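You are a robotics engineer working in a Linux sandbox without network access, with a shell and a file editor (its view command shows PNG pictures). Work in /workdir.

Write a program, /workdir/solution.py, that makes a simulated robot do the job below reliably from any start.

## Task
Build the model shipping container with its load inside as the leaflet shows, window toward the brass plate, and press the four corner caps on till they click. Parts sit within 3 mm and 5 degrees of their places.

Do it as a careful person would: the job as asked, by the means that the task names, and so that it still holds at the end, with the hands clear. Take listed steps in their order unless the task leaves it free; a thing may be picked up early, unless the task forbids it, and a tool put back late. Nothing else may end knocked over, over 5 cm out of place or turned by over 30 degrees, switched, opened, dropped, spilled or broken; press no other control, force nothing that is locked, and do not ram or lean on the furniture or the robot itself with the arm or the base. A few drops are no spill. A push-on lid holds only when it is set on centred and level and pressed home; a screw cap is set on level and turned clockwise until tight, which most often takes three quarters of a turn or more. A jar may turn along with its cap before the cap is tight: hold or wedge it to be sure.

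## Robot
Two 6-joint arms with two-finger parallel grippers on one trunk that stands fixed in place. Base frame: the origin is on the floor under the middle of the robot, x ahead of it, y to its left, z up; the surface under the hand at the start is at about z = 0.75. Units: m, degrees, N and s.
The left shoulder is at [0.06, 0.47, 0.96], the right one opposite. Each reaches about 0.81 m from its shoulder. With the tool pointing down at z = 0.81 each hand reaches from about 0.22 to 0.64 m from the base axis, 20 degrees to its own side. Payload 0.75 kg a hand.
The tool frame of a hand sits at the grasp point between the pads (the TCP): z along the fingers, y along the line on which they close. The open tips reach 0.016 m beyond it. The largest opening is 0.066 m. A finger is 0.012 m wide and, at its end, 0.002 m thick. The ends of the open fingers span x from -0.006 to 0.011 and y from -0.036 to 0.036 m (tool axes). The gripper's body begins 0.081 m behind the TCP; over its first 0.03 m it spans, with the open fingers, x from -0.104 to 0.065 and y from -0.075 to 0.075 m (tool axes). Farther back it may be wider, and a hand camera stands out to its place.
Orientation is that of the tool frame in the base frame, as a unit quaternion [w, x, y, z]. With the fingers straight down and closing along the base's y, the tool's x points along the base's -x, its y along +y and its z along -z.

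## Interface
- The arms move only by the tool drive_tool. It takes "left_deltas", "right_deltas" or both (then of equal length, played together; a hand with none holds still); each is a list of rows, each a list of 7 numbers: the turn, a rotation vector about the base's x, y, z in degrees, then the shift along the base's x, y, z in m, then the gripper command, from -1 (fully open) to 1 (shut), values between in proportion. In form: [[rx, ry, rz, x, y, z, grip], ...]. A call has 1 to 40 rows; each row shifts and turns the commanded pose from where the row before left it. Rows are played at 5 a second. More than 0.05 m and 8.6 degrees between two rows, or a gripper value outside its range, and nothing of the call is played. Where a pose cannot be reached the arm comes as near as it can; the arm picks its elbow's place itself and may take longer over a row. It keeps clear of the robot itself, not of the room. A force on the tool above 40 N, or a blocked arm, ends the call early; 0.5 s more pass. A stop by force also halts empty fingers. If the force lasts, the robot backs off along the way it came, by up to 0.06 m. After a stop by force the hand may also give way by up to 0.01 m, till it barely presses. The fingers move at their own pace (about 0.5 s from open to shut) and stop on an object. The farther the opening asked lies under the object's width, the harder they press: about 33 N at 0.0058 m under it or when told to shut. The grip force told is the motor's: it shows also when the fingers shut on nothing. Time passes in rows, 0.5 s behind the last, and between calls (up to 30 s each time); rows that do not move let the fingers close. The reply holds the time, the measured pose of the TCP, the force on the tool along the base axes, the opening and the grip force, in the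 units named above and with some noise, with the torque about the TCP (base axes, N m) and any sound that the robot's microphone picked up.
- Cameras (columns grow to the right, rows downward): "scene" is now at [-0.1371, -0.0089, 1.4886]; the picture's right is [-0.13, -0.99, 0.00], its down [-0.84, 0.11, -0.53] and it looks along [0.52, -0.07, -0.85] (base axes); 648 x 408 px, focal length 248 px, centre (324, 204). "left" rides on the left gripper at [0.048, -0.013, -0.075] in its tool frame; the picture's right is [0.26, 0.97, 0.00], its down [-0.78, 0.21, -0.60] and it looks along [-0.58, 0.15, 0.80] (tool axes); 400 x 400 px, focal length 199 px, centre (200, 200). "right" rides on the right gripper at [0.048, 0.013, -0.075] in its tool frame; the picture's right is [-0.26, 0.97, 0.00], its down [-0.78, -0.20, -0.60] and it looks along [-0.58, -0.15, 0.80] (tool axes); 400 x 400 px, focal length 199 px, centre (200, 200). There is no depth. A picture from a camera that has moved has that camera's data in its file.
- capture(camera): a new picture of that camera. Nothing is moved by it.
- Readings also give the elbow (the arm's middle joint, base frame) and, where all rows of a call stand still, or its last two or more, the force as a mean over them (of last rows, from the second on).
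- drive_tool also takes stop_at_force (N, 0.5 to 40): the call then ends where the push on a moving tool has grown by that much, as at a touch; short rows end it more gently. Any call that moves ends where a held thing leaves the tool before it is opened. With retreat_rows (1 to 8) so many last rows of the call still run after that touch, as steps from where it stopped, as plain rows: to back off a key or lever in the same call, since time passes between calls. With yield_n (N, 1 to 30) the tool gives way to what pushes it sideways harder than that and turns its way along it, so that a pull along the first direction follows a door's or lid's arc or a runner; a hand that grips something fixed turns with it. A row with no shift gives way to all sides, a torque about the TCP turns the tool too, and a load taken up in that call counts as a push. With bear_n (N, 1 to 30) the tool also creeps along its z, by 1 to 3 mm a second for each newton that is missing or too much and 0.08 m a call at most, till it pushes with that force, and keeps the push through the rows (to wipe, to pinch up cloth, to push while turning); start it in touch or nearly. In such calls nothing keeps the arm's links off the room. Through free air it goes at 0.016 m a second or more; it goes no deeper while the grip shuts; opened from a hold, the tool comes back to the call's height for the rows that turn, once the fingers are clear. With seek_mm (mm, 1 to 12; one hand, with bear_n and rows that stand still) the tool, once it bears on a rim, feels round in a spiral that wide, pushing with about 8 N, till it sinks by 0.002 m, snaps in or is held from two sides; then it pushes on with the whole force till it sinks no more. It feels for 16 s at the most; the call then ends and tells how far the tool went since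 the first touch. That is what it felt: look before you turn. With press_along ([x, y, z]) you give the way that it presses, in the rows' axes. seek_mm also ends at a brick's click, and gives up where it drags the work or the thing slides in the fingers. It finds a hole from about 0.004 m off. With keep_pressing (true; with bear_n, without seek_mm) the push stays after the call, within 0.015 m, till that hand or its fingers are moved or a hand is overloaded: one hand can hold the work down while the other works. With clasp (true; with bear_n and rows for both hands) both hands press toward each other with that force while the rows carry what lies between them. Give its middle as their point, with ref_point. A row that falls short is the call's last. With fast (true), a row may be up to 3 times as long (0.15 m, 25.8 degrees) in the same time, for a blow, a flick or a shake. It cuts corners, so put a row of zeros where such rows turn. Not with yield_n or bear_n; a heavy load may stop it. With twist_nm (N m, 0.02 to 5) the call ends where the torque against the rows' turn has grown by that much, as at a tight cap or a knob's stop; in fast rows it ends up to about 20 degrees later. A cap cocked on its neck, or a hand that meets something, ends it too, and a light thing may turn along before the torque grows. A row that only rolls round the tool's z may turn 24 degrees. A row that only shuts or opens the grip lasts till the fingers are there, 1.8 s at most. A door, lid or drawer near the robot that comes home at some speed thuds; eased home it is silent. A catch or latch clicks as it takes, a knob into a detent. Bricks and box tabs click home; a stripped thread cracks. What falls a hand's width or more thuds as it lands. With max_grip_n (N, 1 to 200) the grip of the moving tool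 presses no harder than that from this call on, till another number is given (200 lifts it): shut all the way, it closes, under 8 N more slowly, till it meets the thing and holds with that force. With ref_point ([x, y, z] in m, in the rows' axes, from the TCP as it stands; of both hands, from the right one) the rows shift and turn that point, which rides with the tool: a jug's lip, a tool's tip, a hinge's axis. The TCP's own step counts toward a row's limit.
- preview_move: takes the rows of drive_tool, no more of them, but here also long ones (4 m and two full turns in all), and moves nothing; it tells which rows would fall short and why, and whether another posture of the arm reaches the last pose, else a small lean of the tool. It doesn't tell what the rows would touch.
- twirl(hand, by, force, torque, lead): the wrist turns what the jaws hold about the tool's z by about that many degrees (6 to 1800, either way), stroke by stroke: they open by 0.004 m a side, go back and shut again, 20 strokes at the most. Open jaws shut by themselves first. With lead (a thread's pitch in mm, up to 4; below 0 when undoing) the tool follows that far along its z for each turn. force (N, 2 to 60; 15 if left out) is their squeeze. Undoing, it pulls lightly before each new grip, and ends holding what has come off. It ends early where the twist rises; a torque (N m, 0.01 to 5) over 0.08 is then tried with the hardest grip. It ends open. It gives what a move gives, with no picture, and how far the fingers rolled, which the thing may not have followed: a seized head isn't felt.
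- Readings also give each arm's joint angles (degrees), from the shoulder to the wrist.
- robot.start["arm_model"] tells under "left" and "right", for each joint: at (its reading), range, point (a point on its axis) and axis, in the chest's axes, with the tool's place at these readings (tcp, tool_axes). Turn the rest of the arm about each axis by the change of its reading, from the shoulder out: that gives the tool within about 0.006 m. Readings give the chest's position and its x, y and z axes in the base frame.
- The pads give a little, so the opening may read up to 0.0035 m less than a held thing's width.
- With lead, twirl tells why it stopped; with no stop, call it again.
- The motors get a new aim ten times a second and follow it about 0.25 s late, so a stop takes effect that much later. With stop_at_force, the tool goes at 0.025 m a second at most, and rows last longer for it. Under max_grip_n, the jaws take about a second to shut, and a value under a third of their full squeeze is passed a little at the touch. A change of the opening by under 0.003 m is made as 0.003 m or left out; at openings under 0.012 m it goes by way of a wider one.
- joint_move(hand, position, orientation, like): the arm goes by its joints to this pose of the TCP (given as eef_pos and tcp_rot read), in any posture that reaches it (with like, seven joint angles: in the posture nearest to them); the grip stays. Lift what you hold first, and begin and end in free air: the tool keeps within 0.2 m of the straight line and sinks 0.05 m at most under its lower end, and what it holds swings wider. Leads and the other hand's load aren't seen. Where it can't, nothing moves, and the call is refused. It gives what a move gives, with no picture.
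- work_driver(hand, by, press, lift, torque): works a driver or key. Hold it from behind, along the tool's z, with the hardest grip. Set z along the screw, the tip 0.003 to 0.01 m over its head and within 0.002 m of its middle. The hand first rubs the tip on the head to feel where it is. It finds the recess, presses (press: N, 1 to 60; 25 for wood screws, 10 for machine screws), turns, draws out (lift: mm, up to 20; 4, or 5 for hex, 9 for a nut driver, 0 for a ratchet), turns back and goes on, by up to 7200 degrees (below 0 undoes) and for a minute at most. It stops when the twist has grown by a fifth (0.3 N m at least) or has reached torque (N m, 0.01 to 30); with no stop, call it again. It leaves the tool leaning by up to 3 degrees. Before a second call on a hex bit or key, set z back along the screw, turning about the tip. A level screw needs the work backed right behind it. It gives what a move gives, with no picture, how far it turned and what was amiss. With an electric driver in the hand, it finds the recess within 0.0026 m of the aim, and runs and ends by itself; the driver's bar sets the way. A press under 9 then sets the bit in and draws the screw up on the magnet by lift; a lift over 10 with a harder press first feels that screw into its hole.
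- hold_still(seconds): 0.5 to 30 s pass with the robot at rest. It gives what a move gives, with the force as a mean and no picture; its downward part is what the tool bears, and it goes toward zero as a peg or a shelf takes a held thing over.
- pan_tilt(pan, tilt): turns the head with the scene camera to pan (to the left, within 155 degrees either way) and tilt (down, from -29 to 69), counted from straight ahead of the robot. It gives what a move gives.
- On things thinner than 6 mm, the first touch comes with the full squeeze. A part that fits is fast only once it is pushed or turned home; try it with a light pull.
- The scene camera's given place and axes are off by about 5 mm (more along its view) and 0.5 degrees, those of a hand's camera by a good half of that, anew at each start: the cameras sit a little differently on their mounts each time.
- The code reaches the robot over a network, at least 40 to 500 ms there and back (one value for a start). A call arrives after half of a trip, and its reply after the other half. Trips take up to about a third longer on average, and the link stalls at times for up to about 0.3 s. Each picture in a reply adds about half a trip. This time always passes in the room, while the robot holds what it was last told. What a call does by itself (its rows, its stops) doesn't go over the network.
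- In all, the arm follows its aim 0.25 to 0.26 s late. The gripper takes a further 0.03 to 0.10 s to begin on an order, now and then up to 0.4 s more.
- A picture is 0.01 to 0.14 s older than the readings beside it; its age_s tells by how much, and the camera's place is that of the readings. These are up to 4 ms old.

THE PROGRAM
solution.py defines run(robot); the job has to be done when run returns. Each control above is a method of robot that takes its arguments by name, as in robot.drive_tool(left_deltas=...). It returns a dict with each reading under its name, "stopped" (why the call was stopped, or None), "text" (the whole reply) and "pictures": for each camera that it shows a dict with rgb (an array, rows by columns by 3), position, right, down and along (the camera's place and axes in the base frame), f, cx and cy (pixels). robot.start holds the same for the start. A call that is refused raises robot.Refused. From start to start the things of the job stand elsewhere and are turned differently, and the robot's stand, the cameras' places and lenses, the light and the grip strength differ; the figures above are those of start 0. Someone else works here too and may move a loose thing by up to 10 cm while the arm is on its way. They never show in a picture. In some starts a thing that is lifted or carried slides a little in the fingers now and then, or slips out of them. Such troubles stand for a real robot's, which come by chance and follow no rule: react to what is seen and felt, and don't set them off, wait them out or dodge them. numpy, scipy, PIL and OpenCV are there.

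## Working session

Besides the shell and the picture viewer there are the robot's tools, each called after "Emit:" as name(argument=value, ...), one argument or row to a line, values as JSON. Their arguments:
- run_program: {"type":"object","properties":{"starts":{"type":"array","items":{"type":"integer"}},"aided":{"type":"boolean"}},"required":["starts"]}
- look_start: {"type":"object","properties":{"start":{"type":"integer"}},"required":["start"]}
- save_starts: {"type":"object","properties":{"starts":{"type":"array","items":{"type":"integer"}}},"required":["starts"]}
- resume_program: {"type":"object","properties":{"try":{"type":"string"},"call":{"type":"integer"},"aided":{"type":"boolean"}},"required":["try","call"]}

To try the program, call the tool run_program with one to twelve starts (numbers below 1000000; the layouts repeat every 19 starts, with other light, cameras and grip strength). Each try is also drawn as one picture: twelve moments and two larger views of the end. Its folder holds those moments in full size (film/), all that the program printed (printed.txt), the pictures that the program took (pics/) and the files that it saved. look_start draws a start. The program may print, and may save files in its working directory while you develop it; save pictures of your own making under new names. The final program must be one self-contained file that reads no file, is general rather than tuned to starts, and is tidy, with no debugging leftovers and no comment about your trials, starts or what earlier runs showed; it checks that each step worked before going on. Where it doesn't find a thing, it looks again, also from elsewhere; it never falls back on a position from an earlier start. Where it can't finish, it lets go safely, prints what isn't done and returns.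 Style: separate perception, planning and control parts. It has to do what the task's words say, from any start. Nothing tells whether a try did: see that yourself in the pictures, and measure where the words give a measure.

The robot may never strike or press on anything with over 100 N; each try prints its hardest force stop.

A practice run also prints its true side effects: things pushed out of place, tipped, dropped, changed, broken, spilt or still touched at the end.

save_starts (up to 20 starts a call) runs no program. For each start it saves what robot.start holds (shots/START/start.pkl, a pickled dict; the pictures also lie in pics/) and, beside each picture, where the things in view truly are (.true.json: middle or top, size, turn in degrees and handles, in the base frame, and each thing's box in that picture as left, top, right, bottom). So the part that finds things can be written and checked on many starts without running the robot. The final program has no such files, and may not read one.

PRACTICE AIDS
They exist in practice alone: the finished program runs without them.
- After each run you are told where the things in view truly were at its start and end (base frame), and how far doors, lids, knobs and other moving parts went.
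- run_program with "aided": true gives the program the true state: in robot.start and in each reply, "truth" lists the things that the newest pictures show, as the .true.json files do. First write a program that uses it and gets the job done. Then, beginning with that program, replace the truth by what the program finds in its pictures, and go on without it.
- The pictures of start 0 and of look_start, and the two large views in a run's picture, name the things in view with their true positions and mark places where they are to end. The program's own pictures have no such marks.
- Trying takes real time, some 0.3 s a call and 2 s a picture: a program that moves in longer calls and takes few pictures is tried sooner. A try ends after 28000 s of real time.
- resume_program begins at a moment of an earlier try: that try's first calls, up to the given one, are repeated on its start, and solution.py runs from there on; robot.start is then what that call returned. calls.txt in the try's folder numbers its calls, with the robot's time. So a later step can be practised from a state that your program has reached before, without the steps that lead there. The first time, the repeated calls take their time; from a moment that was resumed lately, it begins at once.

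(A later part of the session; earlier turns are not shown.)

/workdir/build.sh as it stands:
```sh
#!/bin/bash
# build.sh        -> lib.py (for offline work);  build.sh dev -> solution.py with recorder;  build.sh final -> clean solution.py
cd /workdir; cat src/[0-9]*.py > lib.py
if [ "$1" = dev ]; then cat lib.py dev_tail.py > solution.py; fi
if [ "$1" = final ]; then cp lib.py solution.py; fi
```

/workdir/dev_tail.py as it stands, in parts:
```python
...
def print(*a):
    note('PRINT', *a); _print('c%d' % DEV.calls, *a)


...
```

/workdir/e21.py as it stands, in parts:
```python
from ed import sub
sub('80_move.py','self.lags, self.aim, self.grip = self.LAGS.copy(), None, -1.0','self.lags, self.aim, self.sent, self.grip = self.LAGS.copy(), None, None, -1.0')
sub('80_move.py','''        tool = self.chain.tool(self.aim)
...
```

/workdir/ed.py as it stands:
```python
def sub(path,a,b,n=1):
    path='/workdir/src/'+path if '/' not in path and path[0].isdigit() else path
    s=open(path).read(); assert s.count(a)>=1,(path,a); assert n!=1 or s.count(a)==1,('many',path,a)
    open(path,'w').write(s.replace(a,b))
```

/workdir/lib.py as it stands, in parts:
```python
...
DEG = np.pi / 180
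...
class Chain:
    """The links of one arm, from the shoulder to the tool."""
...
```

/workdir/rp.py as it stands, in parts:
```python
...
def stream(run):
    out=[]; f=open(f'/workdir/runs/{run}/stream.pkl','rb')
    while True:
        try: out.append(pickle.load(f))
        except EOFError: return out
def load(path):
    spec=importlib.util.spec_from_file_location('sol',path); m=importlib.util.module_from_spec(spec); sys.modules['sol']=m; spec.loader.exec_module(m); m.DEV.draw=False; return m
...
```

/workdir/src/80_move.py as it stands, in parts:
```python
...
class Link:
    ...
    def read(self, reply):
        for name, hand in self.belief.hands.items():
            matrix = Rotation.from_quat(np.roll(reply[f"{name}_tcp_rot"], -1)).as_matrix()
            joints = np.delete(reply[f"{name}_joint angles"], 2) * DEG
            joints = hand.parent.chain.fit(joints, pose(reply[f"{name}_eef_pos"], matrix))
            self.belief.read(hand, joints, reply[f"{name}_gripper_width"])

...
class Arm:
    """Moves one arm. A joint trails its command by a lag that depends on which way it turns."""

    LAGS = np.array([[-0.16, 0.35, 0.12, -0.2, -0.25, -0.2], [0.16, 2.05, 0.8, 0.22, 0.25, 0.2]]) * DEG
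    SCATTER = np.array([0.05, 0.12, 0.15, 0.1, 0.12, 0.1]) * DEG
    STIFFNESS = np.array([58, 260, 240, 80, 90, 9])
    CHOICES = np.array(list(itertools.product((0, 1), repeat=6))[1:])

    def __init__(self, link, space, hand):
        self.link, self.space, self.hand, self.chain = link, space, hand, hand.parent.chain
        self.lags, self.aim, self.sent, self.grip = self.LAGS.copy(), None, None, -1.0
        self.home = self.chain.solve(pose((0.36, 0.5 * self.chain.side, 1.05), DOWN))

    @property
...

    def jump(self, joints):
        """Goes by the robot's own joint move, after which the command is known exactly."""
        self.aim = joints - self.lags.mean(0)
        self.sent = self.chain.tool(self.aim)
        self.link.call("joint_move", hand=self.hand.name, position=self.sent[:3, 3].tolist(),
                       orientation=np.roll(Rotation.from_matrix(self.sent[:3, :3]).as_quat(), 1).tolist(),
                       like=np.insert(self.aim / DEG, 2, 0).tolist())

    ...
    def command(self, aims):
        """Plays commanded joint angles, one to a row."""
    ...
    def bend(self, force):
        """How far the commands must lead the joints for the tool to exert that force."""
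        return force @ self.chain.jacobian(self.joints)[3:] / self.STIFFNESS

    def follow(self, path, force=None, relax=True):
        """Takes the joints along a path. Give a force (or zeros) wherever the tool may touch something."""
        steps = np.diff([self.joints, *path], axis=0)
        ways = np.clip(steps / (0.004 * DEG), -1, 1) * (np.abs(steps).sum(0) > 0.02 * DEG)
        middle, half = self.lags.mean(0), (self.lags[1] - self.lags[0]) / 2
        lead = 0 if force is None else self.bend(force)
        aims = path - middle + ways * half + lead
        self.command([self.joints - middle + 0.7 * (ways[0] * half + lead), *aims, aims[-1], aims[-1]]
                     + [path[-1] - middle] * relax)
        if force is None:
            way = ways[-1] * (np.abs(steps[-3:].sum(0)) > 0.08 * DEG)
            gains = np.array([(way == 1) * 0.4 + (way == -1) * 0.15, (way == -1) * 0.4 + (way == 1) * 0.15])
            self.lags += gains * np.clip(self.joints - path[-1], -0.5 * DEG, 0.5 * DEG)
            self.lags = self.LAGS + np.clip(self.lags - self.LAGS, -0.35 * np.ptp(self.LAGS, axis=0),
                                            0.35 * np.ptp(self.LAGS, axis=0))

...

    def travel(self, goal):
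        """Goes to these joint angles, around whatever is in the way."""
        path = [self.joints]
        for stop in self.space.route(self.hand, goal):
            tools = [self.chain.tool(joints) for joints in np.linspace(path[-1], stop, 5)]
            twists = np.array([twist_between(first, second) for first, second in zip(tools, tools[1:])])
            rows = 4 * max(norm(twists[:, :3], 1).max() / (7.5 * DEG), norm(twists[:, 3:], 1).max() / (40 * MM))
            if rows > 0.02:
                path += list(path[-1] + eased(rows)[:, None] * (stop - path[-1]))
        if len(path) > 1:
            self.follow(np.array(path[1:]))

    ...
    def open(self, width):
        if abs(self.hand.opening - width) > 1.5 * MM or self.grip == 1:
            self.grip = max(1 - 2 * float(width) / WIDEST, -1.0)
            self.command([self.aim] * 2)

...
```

```bash
cd /workdir; grep -E "dip|lower|press|seat" runs/014_start0/log.txt | cut -c1-150 | head -120
```

```text
c133 p35 t286  dip pallet 0 [0. 0. 0. 0. 0. 0.] [-0.27 -0.12  0.13 -1.02 -0.53 -5.2 ]
c134 p35 t288  lower pallet 0 [ 0.116  0.02  -0.225 -0.666 -0.28  -0.215]
c137 p36 t292  seat pallet [-0.158  0.052 -0.26  -0.494 -0.277 -0.398] -0.307
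c153 p39 t330  dip pallet 0 [0. 0. 0. 0. 0. 0.] [-0.17  0.02 -0.15 -0.83 -0.69 -1.23]
c158 p40 t338  dip pallet 1 [-0.     0.     0.133  0.137  0.087  0.   ] [ 0.    0.04 -0.09 -1.23 -0.59 -0.77]
c164 p41 t347  dip pallet 2 [ 0.    -0.    -0.093  0.33  -0.036  0.   ] [ 0.17 -0.27  0.06 -0.65  0.34 -1.19]
c176 p44 t366  dip pallet 3 [ 0.     0.     0.174  0.493 -0.071  0.   ] [-0.14 -0.56  0.08 -0.73 -0.22 -3.1 ]
c178 p44 t372  lower pallet 0 [0.172 0.02  0.013 0.232 0.078 0.08 ]
c181 p45 t376  seat pallet [ 0.246  0.186  0.04   0.412 -0.125 -0.245] -0.057
c201 p49 t416  dip pallet 0 [0. 0. 0. 0. 0. 0.] [-0.41 -0.09 -0.1   0.21 -0.41 -3.48]
c202 p49 t418  lower pallet 0 [ 0.   -0.06 -0.06 -0.41  0.8  -0.29]
c205 p50 t423  seat pallet [-0.027 -0.384 -0.012 -0.272  0.614  0.076] 0.254
c222 p53 t458  dip bin 0 [0. 0. 0. 0. 0. 0.] [-0.19 -0.    0.22  0.95 -1.49 -1.9 ]
c231 p54 t472  dip bin 1 [-0.    -0.    -0.026 -0.077  0.043 -0.   ] [ 0.156  0.029 -0.195  0.22  -0.577 -0.746]
c236 p55 t479  dip bin 2 [ 0.    -0.     0.054  0.092  0.45   0.   ] [ 0.01 -0.04  0.21  0.19 -0.59 -1.05]
c252 p60 t502  dip bin 3 [ 0.    -0.     0.064 -0.141  0.539 -0.   ] [ 0.48 -0.15  0.09  0.9  -0.13 -0.11]
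c273 p64 t532  dip bin 4 [ 0.    -0.    -0.214 -0.244  0.572 -0.   ] [-0.3   0.07  0.21  0.92 -1.16 -4.38]
c275 p64 t538  lower bin 0 [ 0.37  0.2   0.13 -0.69  1.63  2.81]
c276 p64 t540  lower bin 4 [ 0.13  0.14 -0.1  -0.34  0.27  1.41]
c277 p64 t542  lower bin 8 [ 0.148  0.149  0.006 -0.543  0.654 -0.298]
c280 p65 t546  seat bin [ 0.8   0.12 -0.02 -0.86  1.26 -0.02] 0.329
c292 p68 t575  dip marble block 0 [0. 0. 0. 0. 0. 0.] [-0.48 -0.36 -0.04  0.96 -1.07 -4.07]
c293 p68 t577  lower marble block 0 [ 0.195  0.209  0.008 -0.498  0.591 -0.58 ]
c296 p69 t581  seat marble block [ 0.227 -0.084 -0.024 -0.118  0.726 -0.069] 0.028
c312 p72 t613  dip drum 0 [0. 0. 0. 0. 0. 0.] [-0.43 -0.37  0.05  0.7  -1.43 -3.38]
c313 p72 t616  lower drum 0 [ 0.27  0.15  0.05 -0.32  0.45  0.89]
c316 p73 t620  seat drum [-0.099  0.393 -0.123 -0.794  0.497  0.5  ] 0.652
c335 p77 t659  dip bin 0 [0. 0. 0. 0. 0. 0.] [ 0.05  0.69 -0.03 -1.38 -0.09 -4.05]
c336 p77 t661  lower bin 0 [-0.15 -0.09 -0.09  1.27  0.49 -0.77]
c339 p78 t665  seat bin [ 0.55  0.15 -0.38  0.18  1.7  -1.  ] -0.736
c364 p82 t710  dip post 0 [0. 0. 0. 0. 0. 0.] [-0.1   0.44  0.06 -1.22  0.01 -1.8 ]
c368 p83 t716  dip post 1 [ 0.    -0.    -0.171  0.374 -0.084 -0.   ] [-0.3   0.4  -0.15  0.17 -0.4  -3.15]
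c369 p83 t719  lower post 0 [-0.15  0.23 -0.14  0.19  0.42 64.74]
c370 p83 t722  lower post 0 [-0.06  0.2   0.01  0.18  0.47 35.04]
c371 p83 t725  lower post 0 [-0.21  0.17  0.02 -0.11 -0.14  3.84]
c372 p83 t727  lower post 0 [-0.102  0.06  -0.005  0.084  0.123 -0.655]
c375 p84 t731  seat post [ 0.05 -0.06 -0.57 -0.46 -0.15  1.57] 1.590
c406 p88 t785  dip post 0 [0. 0. 0. 0. 0. 0.] [-1.34  2.53 -0.   -1.17 -0.78 -1.77]
c428 p90 t820  dip post 1 [-0.    -0.    -0.178  0.17   0.224  0.   ] [-2.26  2.28 -0.18  0.31  0.45 -2.23]
c429 p90 t823  lower post 0 [-0.01  0.03 -0.12 -0.12  0.57 67.13]
c430 p90 t826  lower post 0 [-0.04 -0.12 -0.08 -0.38  0.35 40.39]
c431 p90 t829  lower post 0 [-0.1   0.19 -0.22 -0.05  0.67 13.37]
c432 p90 t831  lower post 0 [-0.09  0.04 -0.11  0.05  0.71  1.65]
c433 p90 t833  lower post 4 [ 0.043  0.238 -0.098 -0.174  0.762 -0.637]
c436 p91 t837  seat post [ 0.192  0.004  0.56   0.133  0.652 -0.608] -0.578
c455 p94 t874  dip post 0 [0. 0. 0. 0. 0. 0.] [-0.73 -0.02  0.35  0.82 -0.45 -3.95]
c456 p94 t877  lower post 0 [ 0.04  0.18 -0.06 -0.47  0.66 65.65]
c457 p94 t880  lower post 0 [ 0.06  0.13 -0.17 -0.43  0.84 36.04]
c458 p94 t883  lower post 0 [ 0.06  0.1   0.14 -0.36  0.86  5.84]
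c459 p94 t886  lower post 0 [ 0.11  0.05  0.15 -0.14  1.1  -0.75]
c462 p95 t889  seat post [ 0.08 -0.31  0.21  0.13  0.96 -0.87] -0.812
c480 p98 t924  dip post 0 [0. 0. 0. 0. 0. 0.] [ 0.11  0.24  0.48 -0.34 -0.54 -2.18]
c481 p98 t928  lower post 0 [ 0.06  0.16  0.03 -0.65  0.22 67.82]
c482 p98 t930  lower post 0 [-0.04  0.08 -0.37 -0.13 -0.32 38.53]
c483 p98 t933  lower post 0 [-0.    0.09 -0.08 -0.39  0.41  8.34]
c484 p98 t936  lower post 0 [ 0.026  0.061 -0.175 -0.226  0.317 -0.073]
c487 p99 t939  seat post [ 0.012 -0.247  0.73  -0.19   0.175 -0.761] -0.721
c526 p106 t1012  dip short wall 0 [0. 0. 0. 0. 0. 0.] [ 0.56  0.33 -0.01  0.23  1.07 -5.44]
c528 p106 t1020  lower short wall 0 [ 0.   -0.1  -0.07  0.38 -0.54 51.33]
c529 p106 t1024  lower short wall 0 [-0.09  0.17  0.17  0.44 -0.28 22.58]
c530 p106 t1026  lower short wall 0 [-0.2  -0.08  0.07  0.54 -0.57  1.4 ]
c531 p106 t1028  lower short wall 4 [-0.31 -0.11  0.07  0.58 -0.69  1.4 ]
c532 p106 t1030  lower short wall 8 [-0.2   0.01  0.1   0.08 -0.26  1.51]
c533 p106 t1032  lower short wall 12 [-0.21 -0.03 -0.03  0.22 -0.7   1.41]
c536 p107 t1036  seat short wall [-0.31 -0.16  0.17  0.77 -0.93  0.18] 0.295
c559 p112 t1083  dip long wall 0 [0. 0. 0. 0. 0. 0.] [-0.51 -0.15  0.31 -0.04 -0.65 -5.55]
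c561 p112 t1091  lower long wall 0 [-0.12 -0.03  0.09 -0.2   0.57 49.8 ]
c562 p112 t1094  lower long wall 0 [-0.39 -0.1   0.29  0.19 -0.74 18.37]
c563 p112 t1097  lower long wall 0 [ 0.09  0.3   0.09 -1.27  0.89  0.76]
c566 p113 t1100  seat long wall [-0.38 -0.06  0.07 -1.63  0.14  0.56] 0.690
c589 p118 t1146  dip window 0 [0. 0. 0. 0. 0. 0.] [-0.25  0.46 -0.22  0.49  0.61 -1.77]
c602 p122 t1162  dip window 1 [ 0.    -0.     0.033  0.029 -0.101  0.   ] [ 0.24  0.12  0.09 -0.11 -0.11 -5.23]
c604 p122 t1170  lower window 0 [-0.02  0.04 -0.33 -0.32 -0.06 50.45]
c605 p122 t1174  lower window 0 [-0.13 -0.06 -0.17  0.63 -0.82 21.59]
c606 p122 t1176  lower window 0 [0.2  0.05 0.02 0.5  0.17 1.03]
c607 p122 t1178  lower window 4 [ 0.16  0.1  -0.09  0.47  0.21  1.01]
c608 p122 t1180  lower window 8 [-0.06  0.1  -0.16  0.28  0.26  0.92]
c611 p123 t1184  seat window [-0.56   0.065  0.003 -0.245 -0.191 -0.09 ] 0.051
c640 p130 t1237  dip door 0 [0. 0. 0. 0. 0. 0.] [-0.05 -0.05 -0.02 -0.53 -0.39 -5.05]
c642 p130 t1246  lower door 0 [ 0.08  0.23 -0.01 -0.96  0.09 47.57]
c643 p130 t1249  lower door 0 [ 0.09  0.22 -0.02 -0.65 -0.24 15.17]
c644 p130 t1251  lower door 0 [ 0.25 -0.13 -0.01  0.9   1.04  0.28]
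c647 p131 t1256  seat door [ 0.69 -0.19  0.06  1.2   0.9  -0.25] -0.105
c676 p138 t1309  dip roof 0 [0. 0. 0. 0. 0. 0.] [-1.32  0.3   0.18 -0.78 -0.24 -6.84]
c678 p138 t1316  lower roof 0 [-0.162 -0.245  0.205  0.3    0.704  0.54 ]
c681 p139 t1321  seat roof [ 0.348 -0.137  0.091 -0.036  0.268  0.505] 1.113
c715 p143 t1385  dip cap 0 [0. 0. 0. 0. 0. 0.] [ 1.14  0.83 -0.06  0.09 -0.62 -5.83]
c716 p143 t1388  press 0 [ 0.24  0.42  0.09 -0.03 -0.11  2.08] 0
c717 p143 t1390  press 5 [ 0.15  0.07  0.02 -0.06  0.01  1.59] 0
c718 p143 t1392  press 10 [ 0.04  0.32 -0.11 -0.1   0.16  0.98] 0
c719 p143 t1394  press 15 [ 0.02  0.1   0.04 -0.18  0.31  0.88] 0
c720 p143 t1396  press 20 [ 0.19   0.274  0.09  -0.161  0.245  0.471] 0
c721 p143 t1398  press 25 [0.256 0.335 0.041 0.014 0.197 0.157] 0
c722 p143 t1400  press 30 [ 0.14 -0.04 -0.05  0.56 -0.47 -3.04] 0
c728 p144 t1417  lower cap 0 [-0.09 -0.39  0.19  2.77 -1.28  0.14]
c742 p147 t1454  lower cap 0 [-0.063  0.131 -0.254  0.212  0.4   -0.712]
c759 p150 t1499  lower cap 0 [-0.13  0.3  -0.15 -0.93 -0.18 -0.42]
c773 p153 t1540  lower cap 0 [ 0.101 -0.045 -0.119  0.147  0.519 -0.57 ]
c787 p156 t1575  lower cap 0 [ 0.235 -0.129  0.34   0.698  0.614  0.314]
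c802 p159 t1617  lower cap 0 [-0.09  0.02  0.19  0.02 -0.27 -1.12]
c818 p162 t1654  lower cap 0 [-0.06 -0.14  0.1   2.45  0.76 -0.16]
c832 p165 t1683  lower cap 0 [-0.03 -0.21  0.18  0.65  1.13  0.11]
c848 p168 t1715  lower cap 0 [-0.05 -0.16  0.15  1.56  1.37 -0.49]
c863 p171 t1745  lower cap 0 [ 0.1  -0.19  0.24  0.98  1.6  -0.36]
c879 p174 t1777  lower cap 0 [ 0.21 -0.17  0.48 -0.5   2.67 -0.37]
c896 p177 t1811  lower cap 0 [ 0.34 -0.48  0.01  1.61  2.36  1.01]
c897 p177 t1813  lower cap 4 [ 0.07 -0.17 -0.1   0.85  1.96 -0.26]
c969 p206 t1964  lower cap 0 [-0.12  0.15 -0.2  -1.42 -0.57 -0.41]
c983 p209 t1994  lower cap 0 [ 0.19 -0.44 -0.14  2.51  1.59 -0.5 ]
c1019 p215 t2069  lower cap 0 [-0.02  0.36 -0.   -1.46  0.41 -0.19]
c1034 p218 t2102  lower cap 0 [ 0.22  0.21  0.19 -1.47  1.03 -0.22]
c1050 p221 t2136  lower cap 0 [-0.02  0.3   0.44 -1.73 -0.65 -0.73]
c1064 p224 t2168  lower cap 0 [-0.07 -0.03  0.02  0.47  0.09 -0.94]
c1078 p227 t2199  lower cap 0 [ 0.182  0.32   0.112  0.458 -0.075 -0.554]
c1092 p230 t2230  lower cap 0 [ 0.27  0.45  0.54 -2.31  1.13 -0.3 ]
```

```bash
cd /workdir; cat f1.py; echo ------; cat f5.py; ls tmp | head -50
```

```text
from rp import *
run=sys.argv[1]; m=load(f'runs/{run}/solution.py'); rec=[]
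_f=m.Arm.follow
def follow(self,path,force=None,relax=True):
    q0=self.joints.copy(); aim0=self.aim.copy(); lags=self.lags.copy(); c=m.DEV.calls
    _f(self,path,force,relax)
    rec.append(dict(c=c+1,hand=self.hand.name,q0=q0,aim0=aim0,lags=lags,path=np.array(path),force=force,q1=self.joints.copy(),who=sys._getframe(1).f_code.co_name,aim1=self.aim.copy(),held=getattr(getattr(m.DEV.job.belief.held(self.hand),'kind',None),'name',None)))
m.Arm.follow=follow
play(run,m,until=int(sys.argv[2])); pickle.dump(rec,open(f'tmp/fol_{run}.pkl','wb')); print(len(rec))
------
from rp import *; import lib
D=np.pi/180; rows=[]
for s in (1,2,4,5):
    for q0,st,h,e,side in pickle.load(open(f'runs/016_start{s}/rec.pkl','rb')):
        L=lib.Arm.LAGS; rows.append((side,q0+st,np.sign(st),e+np.where(st>0,L[0],L[1]),1.))
for run,mx in (('014_start0',720),('014_start4',250)):
    for r in pickle.load(open(f'tmp/fol_{run}.pkl','rb')):
        if r['force'] is None and r['c']<mx:
            p=np.vstack([r['q0'],r['path']]); st=p[-1]-p[max(-4,-len(p))]; way=np.sign(st)*(np.abs(st)>.08*D)
            rows.append((1 if r['hand']=='left' else -1,r['path'][-1],way,r['q1']-r['path'][-1]+np.where(way>0,r['lags'][0],r['lags'][1]),.5))
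F=[]
for side,q,way,lag,w in rows:
    t,p,a=lib.Chain(side).forward(q); F.append([-np.cross(a,p[3]-p)[:,2],-np.cross(a,t[:3,3]-p[3])[:,2]])
F=np.array(F); way=np.array([r[2] for r in rows]); lag=np.array([r[3] for r in rows])/D; w=np.array([r[4] for r in rows])
for j in range(6):
    for sg in (1,-1):
        s=way[:,j]==sg; A=np.c_[np.ones(s.sum()),F[s,0,j],F[s,1,j]]; c=np.linalg.lstsq(A*w[s,None],lag[s,j]*w[s],rcond=1e-6)[0]
        print(j,sg,s.sum(),c,'sd',(lag[s,j]-A@c).std().round(2),'sd016',(lag[s,j]-A@c)[w[s]==1].std().round(2),'mean',lag[s,j].mean().round(2),'lev',F[s,0,j].mean().round(2),F[s,0,j].std().round(2),F[s,1,j].std().round(2))
# correlation of errors when joints 1,2,4 all move
s=(way[:,[1,2,4]]!=0).all(1)&(w==1)&(F[:,0,1]>.45); L=lib.Arm.LAGS/D; e=(lag-np.where(way>0,L[0],L[1]))[s][:,[1,2,4]]; print(s.sum(),e.std(0)); print(np.corrcoef(e.T))
s=(way[:,[0,3,5]]!=0).all(1)&(w==1); e=(lag-np.where(way>0,L[0],L[1]))[s][:,[0,3,5]]; print(s.sum(),e.std(0)); print(np.corrcoef(e.T))
a.png
all.txt
b.png
c.png
col.pkl
dyn.npy
fing.pkl
fol_014_start0.pkl
fol_014_start4.pkl
ims.pkl
m0.png
m1.png
m2.png
m3.png
m4.png
o1.txt
o2.txt
poses.pkl
s13.png
s15.png
s16.png
sol_014.py
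world0.pkl
world1.pkl
world10.pkl
world11.pkl
world2.pkl
world3.pkl
world4.pkl
world5.pkl
world6.pkl
world7.pkl
world8.pkl
world9.pkl
```

```bash
cd /workdir; cat > tmp/edit1.py <<'EOF'
import sys; sys.path.insert(0,'/workdir')
from ed import sub
# ---- arm lags
sub('80_move.py','''    """Moves one arm. A joint trails its command by a lag that depends on which way it turns."""

    LAGS = np.array([[-0.16, 0.35, 0.12, -0.2, -0.25, -0.2], [0.16, 2.05, 0.8, 0.22, 0.25, 0.2]]) * DEG
    SCATTER = np.array([0.05, 0.12, 0.15, 0.1, 0.12, 0.1]) * DEG
''','''    """Moves one arm. A joint stays off its command by a lag that depends on which way it turns.

    LAGS holds these for both ways, and SAGS what gravity adds to them for each metre of lever.
    """

    LAGS = np.array([[-0.15, -0.27, 0.03, -0.14, -0.13, -0.18], [0.12, 0, 0.73, 0.2, 0.3, 0.13]]) * DEG
    SAGS = np.array([[0, 1.36, 0, 2.9, 1.3, 0], [0, 4.1, 0, 2.9, 1.3, 0]]) * DEG
    SCATTER = np.array([0.08, 0.14, 0.17, 0.11, 0.15, 0.13]) * DEG
''')
sub('80_move.py','self.lags, self.aim, self.sent, self.grip = self.LAGS.copy(), None, None, -1.0','self.learnt, self.aim, self.sent, self.grip = np.zeros((2, 6)), None, None, -1.0')
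sub('80_move.py','''    def jump(self, joints):
        """Goes by the robot's own joint move, after which the command is known exactly."""
        self.aim = joints - self.lags.mean(0)
''','''    def band(self, joints):
        """The command under which the joints rest at these angles, and by how much it can vary."""
        tool, points, axes = self.chain.forward(joints)
        levers = np.cross(np.repeat([points[3], tool[:3, 3]], 3, 0) - points, axes)[:, 2]
        forward, backward = self.LAGS + self.SAGS * levers + self.learnt
        return joints - (backward + forward) / 2, (backward - forward) / 2

    def jump(self, joints):
        """Goes by the robot's own joint move, after which the command is known exactly."""
        self.aim = self.band(joints)[0]
''')
s=open('/workdir/src/80_move.py').read()
a=s.index('        middle, half = self.lags.mean(0)'); b=s.index('    def travel(self, goal):')
s=s[:a]+'''        rests, halves = np.swapaxes([self.band(joints) for joints in (self.joints, *path)], 0, 1)
        leads = ways * halves[1:] + (0 if force is None else self.bend(force))
        aims = rests[1:] + leads
        self.command([rests[0] + 0.7 * leads[0], *aims, aims[-1], aims[-1]] + [rests[-1]] * relax)
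        if force is None:
            way = ways[-1] * (np.abs(steps[-3:].sum(0)) > 0.08 * DEG)
            error = np.clip(self.joints - path[-1], -0.4 * DEG, 0.4 * DEG)
            self.learnt = 0.97 * self.learnt + (0.12 * np.abs(way) + 0.06 * np.array([way, -way])) * error

    def relax(self):
        self.command([self.band(self.joints)[0]] * 2)

'''+s[b:]
open('/workdir/src/80_move.py','w').write(s)
EOF
python3 tmp/edit1.py; ./build.sh; cat > f6.py <<'EOF'
from rp import *; import lib
D=np.pi/180
class A(lib.Arm):
    def __init__(s,side): s.chain=lib.Chain(side); s.learnt=np.zeros((2,6))
for run,mx in (('014_start0',720),('014_start4',250)):
  for g in (0,.5,1,2,3):
    arms={'left':A(1),'right':A(-1)}; E=[]
    for r in pickle.load(open(f'tmp/fol_{run}.pkl','rb')):
        if r['force'] is None and r['c']<mx:
            p=np.vstack([r['q0'],r['path']]); st=p[-1]-p[max(-4,-len(p))]; way=np.sign(st)*(np.abs(st)>.08*D)
            aim=r['path'][-1]-np.where(way>0,r['lags'][0],r['lags'][1]); a=arms[r['hand']]
            rest,half=a.band(r['path'][-1]); e=(r['q1']-r['path'][-1])+((rest+way*half)-aim)
            E.append(np.where(way!=0,e,np.nan)/D)
            a.learnt=(1-.03*g)*a.learnt+g*(0.12*abs(way)+.06*np.array([way,-way]))*np.clip(e,-.4*D,.4*D)
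    print(run,g,np.sqrt(np.nanmean(np.array(E)**2,0)).round(3), len(E))
EOF
python3 - <<'EOF'
import numpy as np; np.set_printoptions(precision=3)
exec(open('/workdir/f6.py').read())
EOF
python3 - <<'EOF'
import sys; sys.path.insert(0,'/workdir')
from rp import *
S=stream('014_start0')
print(S[0][3].keys()); t=S[5][4]; print(type(t)); print(str(t)[:1500])
EOF
```

```text
014_start0 0 [0.19 0.27 0.38 0.17 0.37 0.26] 399
014_start0 0.5 [0.12 0.22 0.33 0.16 0.26 0.24] 399
014_start0 1 [0.12 0.2  0.32 0.16 0.24 0.23] 399
014_start0 2 [0.12 0.19 0.32 0.16 0.24 0.23] 399
014_start0 3 [0.12 0.2  0.32 0.16 0.24 0.23] 399
014_start4 0 [0.11 0.23 0.29 0.16 0.2  0.18] 136
014_start4 0.5 [0.11 0.21 0.25 0.14 0.18 0.17] 136
014_start4 1 [0.11 0.2  0.24 0.14 0.18 0.17] 136
014_start4 2 [0.11 0.2  0.24 0.14 0.18 0.17] 136
014_start4 3 [0.12 0.2  0.24 0.14 0.19 0.18] 136
dict_keys(['stopped', 'text', 'clock', 'left_eef_pos', 'left_tcp_rot', 'left_contact_force', 'left_moment', 'left_gripper_width', 'left_finger_force', 'left_joint angles', 'left_elbow', 'right_eef_pos', 'right_tcp_rot', 'right_contact_force', 'right_moment', 'right_gripper_width', 'right_finger_force', 'right_joint angles', 'right_elbow', 'chest position', 'chest axes', 'head pan, tilt', 'truth', 'pictures', 'arm_model'])
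<class 'list'>
[{'name': 'model plinth', 'centre': [0.552, -0.051, 0.811], 'size': [0.27, 0.132, 0.122], 'yaw': -96.0, 'tilt': 0, 'foot_top_z': [0.75, 0.872]}, {'name': 'model pallet', 'centre': [0.372, 0.29, 0.77], 'size': [0.05, 0.05, 0.016], 'yaw': -28.0, 'tilt': 0, 'foot_top_z': [0.762, 0.778]}, {'name': 'model pallet', 'centre': [0.356, 0.107, 0.766], 'size': [0.05, 0.05, 0.016], 'yaw': 1.0, 'tilt': 19, 'foot_top_z': [0.75, 0.782]}, {'name': 'model pallet', 'centre': [0.437, -0.262, 0.77], 'size': [0.05, 0.05, 0.016], 'yaw': -90.0, 'tilt': 0, 'foot_top_z': [0.762, 0.778]}, {'name': 'model fruit bin', 'centre': [0.345, 0.206, 0.778], 'size': [0.044, 0.044, 0.033], 'yaw': -118.0, 'tilt': 0, 'foot_top_z': [0.762, 0.795]}, {'name': 'model fruit bin', 'centre': [0.437, -0.35, 0.778], 'size': [0.044, 0.044, 0.033], 'yaw': -90.0, 'tilt': 0, 'foot_top_z': [0.762, 0.795]}, {'name': 'model marble block', 'centre': [0.462, -0.421, 0.785], 'size': [0.036, 0.036, 0.046], 'yaw': -88.0, 'tilt': 0, 'foot_top_z': [0.762, 0.808]}, {'name': 'model drum', 'centre': [0.376, -0.243, 0.786], 'size': [0.036, 0.036, 0.048], 'yaw': -4.0, 'tilt': 0, 'foot_top_z': [0.762, 0.81]}, {'name': 'corner post', 'centre': [0.458, 0.358, 0.804], 'size': [0.018, 0.018, 0.085], 'yaw': -90.0, 'tilt': 0, 'foot_top_z': [0.762, 0.847]}, {'name': 'corner post', 'centre': [0.508, -0.453, 0.804], 'size': [0.018, 0.018, 0.085], 'yaw': -90.0, 'tilt': 0, 'foot_top_z': [0.762, 0.847]}, {'name': 'corner post', 'centre': [0.458, 0.305, 0
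```

```bash
cd /workdir; grep -E "saw" runs/014_start0/log.txt | grep -oE "^c[0-9]+ p[0-9]+|plint:[0-9.]+/[0-9]+" | paste -sd' ' | sed -E 's/c[0-9]+ p([0-9]+) plint:/\n\1:/g' | sed -E 's/ c[0-9]+ p[0-9]+//g' | paste -sd' ' | cut -c1-2600; echo; grep -E "saw" runs/014_start0/log.txt | sed -n '150,160p' | cut -c1-330; grep -E "plint" runs/016_start5/log.txt | cut -c1-100 | head -30; tail -12 runs/016_start5/printed.txt | cut -c1-600
```

```text
 1:0.82/313  2:0.89/805  3:0.91/720  4:0.94/697  5:0.93/642  6:0.94/657  7:0.98/342  8:0.86/579  9:0.88/350  10:0.20/8  11:0.70/72  12:0.79/155  13:0.96/988  14:0.91/715  15:0.87/711  16:0.87/1056  17:0.92/631  18:0.87/493  19:0.90/515  20:0.78/312  22:0.80/382  23:0.91/74  24:0.94/543  25:0.97/801  26:0.90/579  27:0.92/582  28:0.88/694  29:0.94/758  30:0.81/333  31:0.81/311  32:0.93/776  33:0.93/451  34:0.96/429  35:0.96/447  36:0.95/677  37:0.85/328  38:0.95/784  39:0.94/750  40:0.93/752  41:0.96/754  42:0.81/548  43:0.95/752  44:0.83/548  45:0.95/978  46:0.89/76  47:0.91/567  48:0.95/453  49:0.95/459  50:0.92/657  52:0.88/576  53:0.85/489  54:0.85/489  55:0.84/478  56:0.79/372  57:0.84/471  58:0.81/369  59:0.87/494  60:0.78/377  61:0.85/483  62:0.81/372  63:0.87/485  64:0.81/374  65:0.87/792  67:0.96/648  68:0.97/495  69:0.93/897  70:0.77/207  71:0.91/694  72:0.92/599  73:0.92/895  74:1.00/7  75:0.88/1274  76:0.92/1249  77:0.93/1257  78:0.88/1573  80:0.84/277  81:0.90/283  82:0.89/288  83:0.88/288  84:0.88/542  86:0.79/215  87:0.76/209  88:0.83/206  89:0.83/216  90:0.83/205  91:0.90/447  93:0.76/337  94:0.73/483  95:0.81/349  97:0.84/362  98:0.86/348  99:0.89/504  100:0.83/294  101:0.92/325  102:0.86/314  103:0.88/299  104:0.87/334  105:0.90/294  106:0.90/330  107:0.93/446  109:0.84/192  110:0.91/288  111:0.76/148  112:0.90/270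  113:0.92/359  114:0.95/19  115:0.74/200  116:0.82/155  117:0.70/184  118:0.90/145  119:0.69/184  120:0.88/146  121:0.72/182  122:0.85/147  123:0.90/303  124:0.67/93  125:0.81/195  126:0.95/391  127:0.85/203  128:0.95/375  129:0.75/198  130:0.96/372  131:0.83/175  134:0.47/230  136:0.47/208  138:0.41/205  139:0.64/24  140:0.75/12  141:0.63/178  142:0.56/151  143:0.55/143  145:0.13/34  146:0.01/196  146:0.01/197  149:0.01/173  149:0.01/172  151:0.24/37  152:0.02/192  152:0.01/203  155:0.02/200  155:0.02/201  158:0.02/199  158:0.02/199  161:0.11/175  161:0.09/126  164:0.15/166  164:0.30/54  167:0.14/117  167:0.17/175  170:0.08/226  170:0.75/46  173:0.59/107  173:0.56/112  176:0.60/118  176:0.60/119  184:0.18/117  185:0.22/115  186:0.02/62  187:0.06/97  188:0.00/86  189:0.00/127  190:0.03/76  191:0.02/42  192:0.23/65  196:0.11/208  197:0.19/211  198:0.03/76  202:0.02/268  203:0.00/185  205:0.00/296  205:0.06/300  208:0.06/319  208:0.10/315  214:0.02/148  214:0.02/149  217:0.03/151  217:0.03/151  220:0.02/154  220:0.02/154  223:0.02/156  223:0.01/153  226:0.02/149  226:0.02/150  229:0.03/154  229:0.04/154

c448 p93 t863    saw r post*:0.87/350 1
c454 p94 t872    saw r short:0.00/6 post:0.29/7 plint:0.73/483 bin:0.69/53 bin:0.51/31 drum:0.74/50 marbl:0.97/72 palle:0.69/57 palle:0.93/80 palle:0.56/30 14
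c454 p94 t872    saw r post*:0.85/349 1
c462 p95 t889    saw r bin:0.33/6 palle:0.35/13 plint:0.81/349 bin:0.69/16 drum:0.84/39 marbl:0.92/55 palle:0.78/60 palle:0.92/62 post:0.81/227 11
c465 p96 t896    saw r  5
c472 p97 t911    saw r plint:0.84/362 long :0.45/11 bin:0.86/24 bin:1.00/9 drum:0.68/34 post:0.82/12 post:1.00/33 marbl:1.00/37 palle:0.89/30 palle:0.94/72 palle:0.46/12 17
c472 p97 t911    saw r post*:0.90/356 1
c479 p98 t922    saw r palle:0.38/8 plint:0.86/348 bin:0.73/16 bin:0.50/8 drum:0.71/34 post:1.00/22 marbl:1.00/32 palle:0.93/34 palle:0.93/67 14
c479 p98 t922    saw r post*:0.93/370 1
c487 p99 t939    saw r plint:0.89/504 drum:0.63/45 marbl:0.97/34 palle:0.90/28 palle:0.95/75 post:0.72/227 8
c491 p100 t951    saw l plint:0.83/294 bin:0.81/24 bin:0.87/11 drum:0.87/32 post:0.98/42 post:0.77/73 post:0.83/105 marbl:0.92/31 palle:0.81/28 palle:0.82/22 palle:0.90/10 15grep: runs/016_start5/log.txt: No such file or directory
```

```bash
cd /workdir; python3 - <<'EOF'
import cv2, numpy as np
ims=[cv2.resize(cv2.imread(f'runs/014_start0/ov/{n:03d}.jpg'),(600,600),interpolation=cv2.INTER_AREA) for n in (134,137,139,141,142,143)]
cv2.imwrite('tmp/a.png',np.vstack([np.hstack(ims[:3]),np.hstack(ims[3:])]))
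EOF
ls runs/016_start5; cat runs/016_start5/printed.txt | tail -5 | cut -c1-300
```

```text
calls.txt
film
film.png
pics
printed.txt
rec.pkl
solution.py
```

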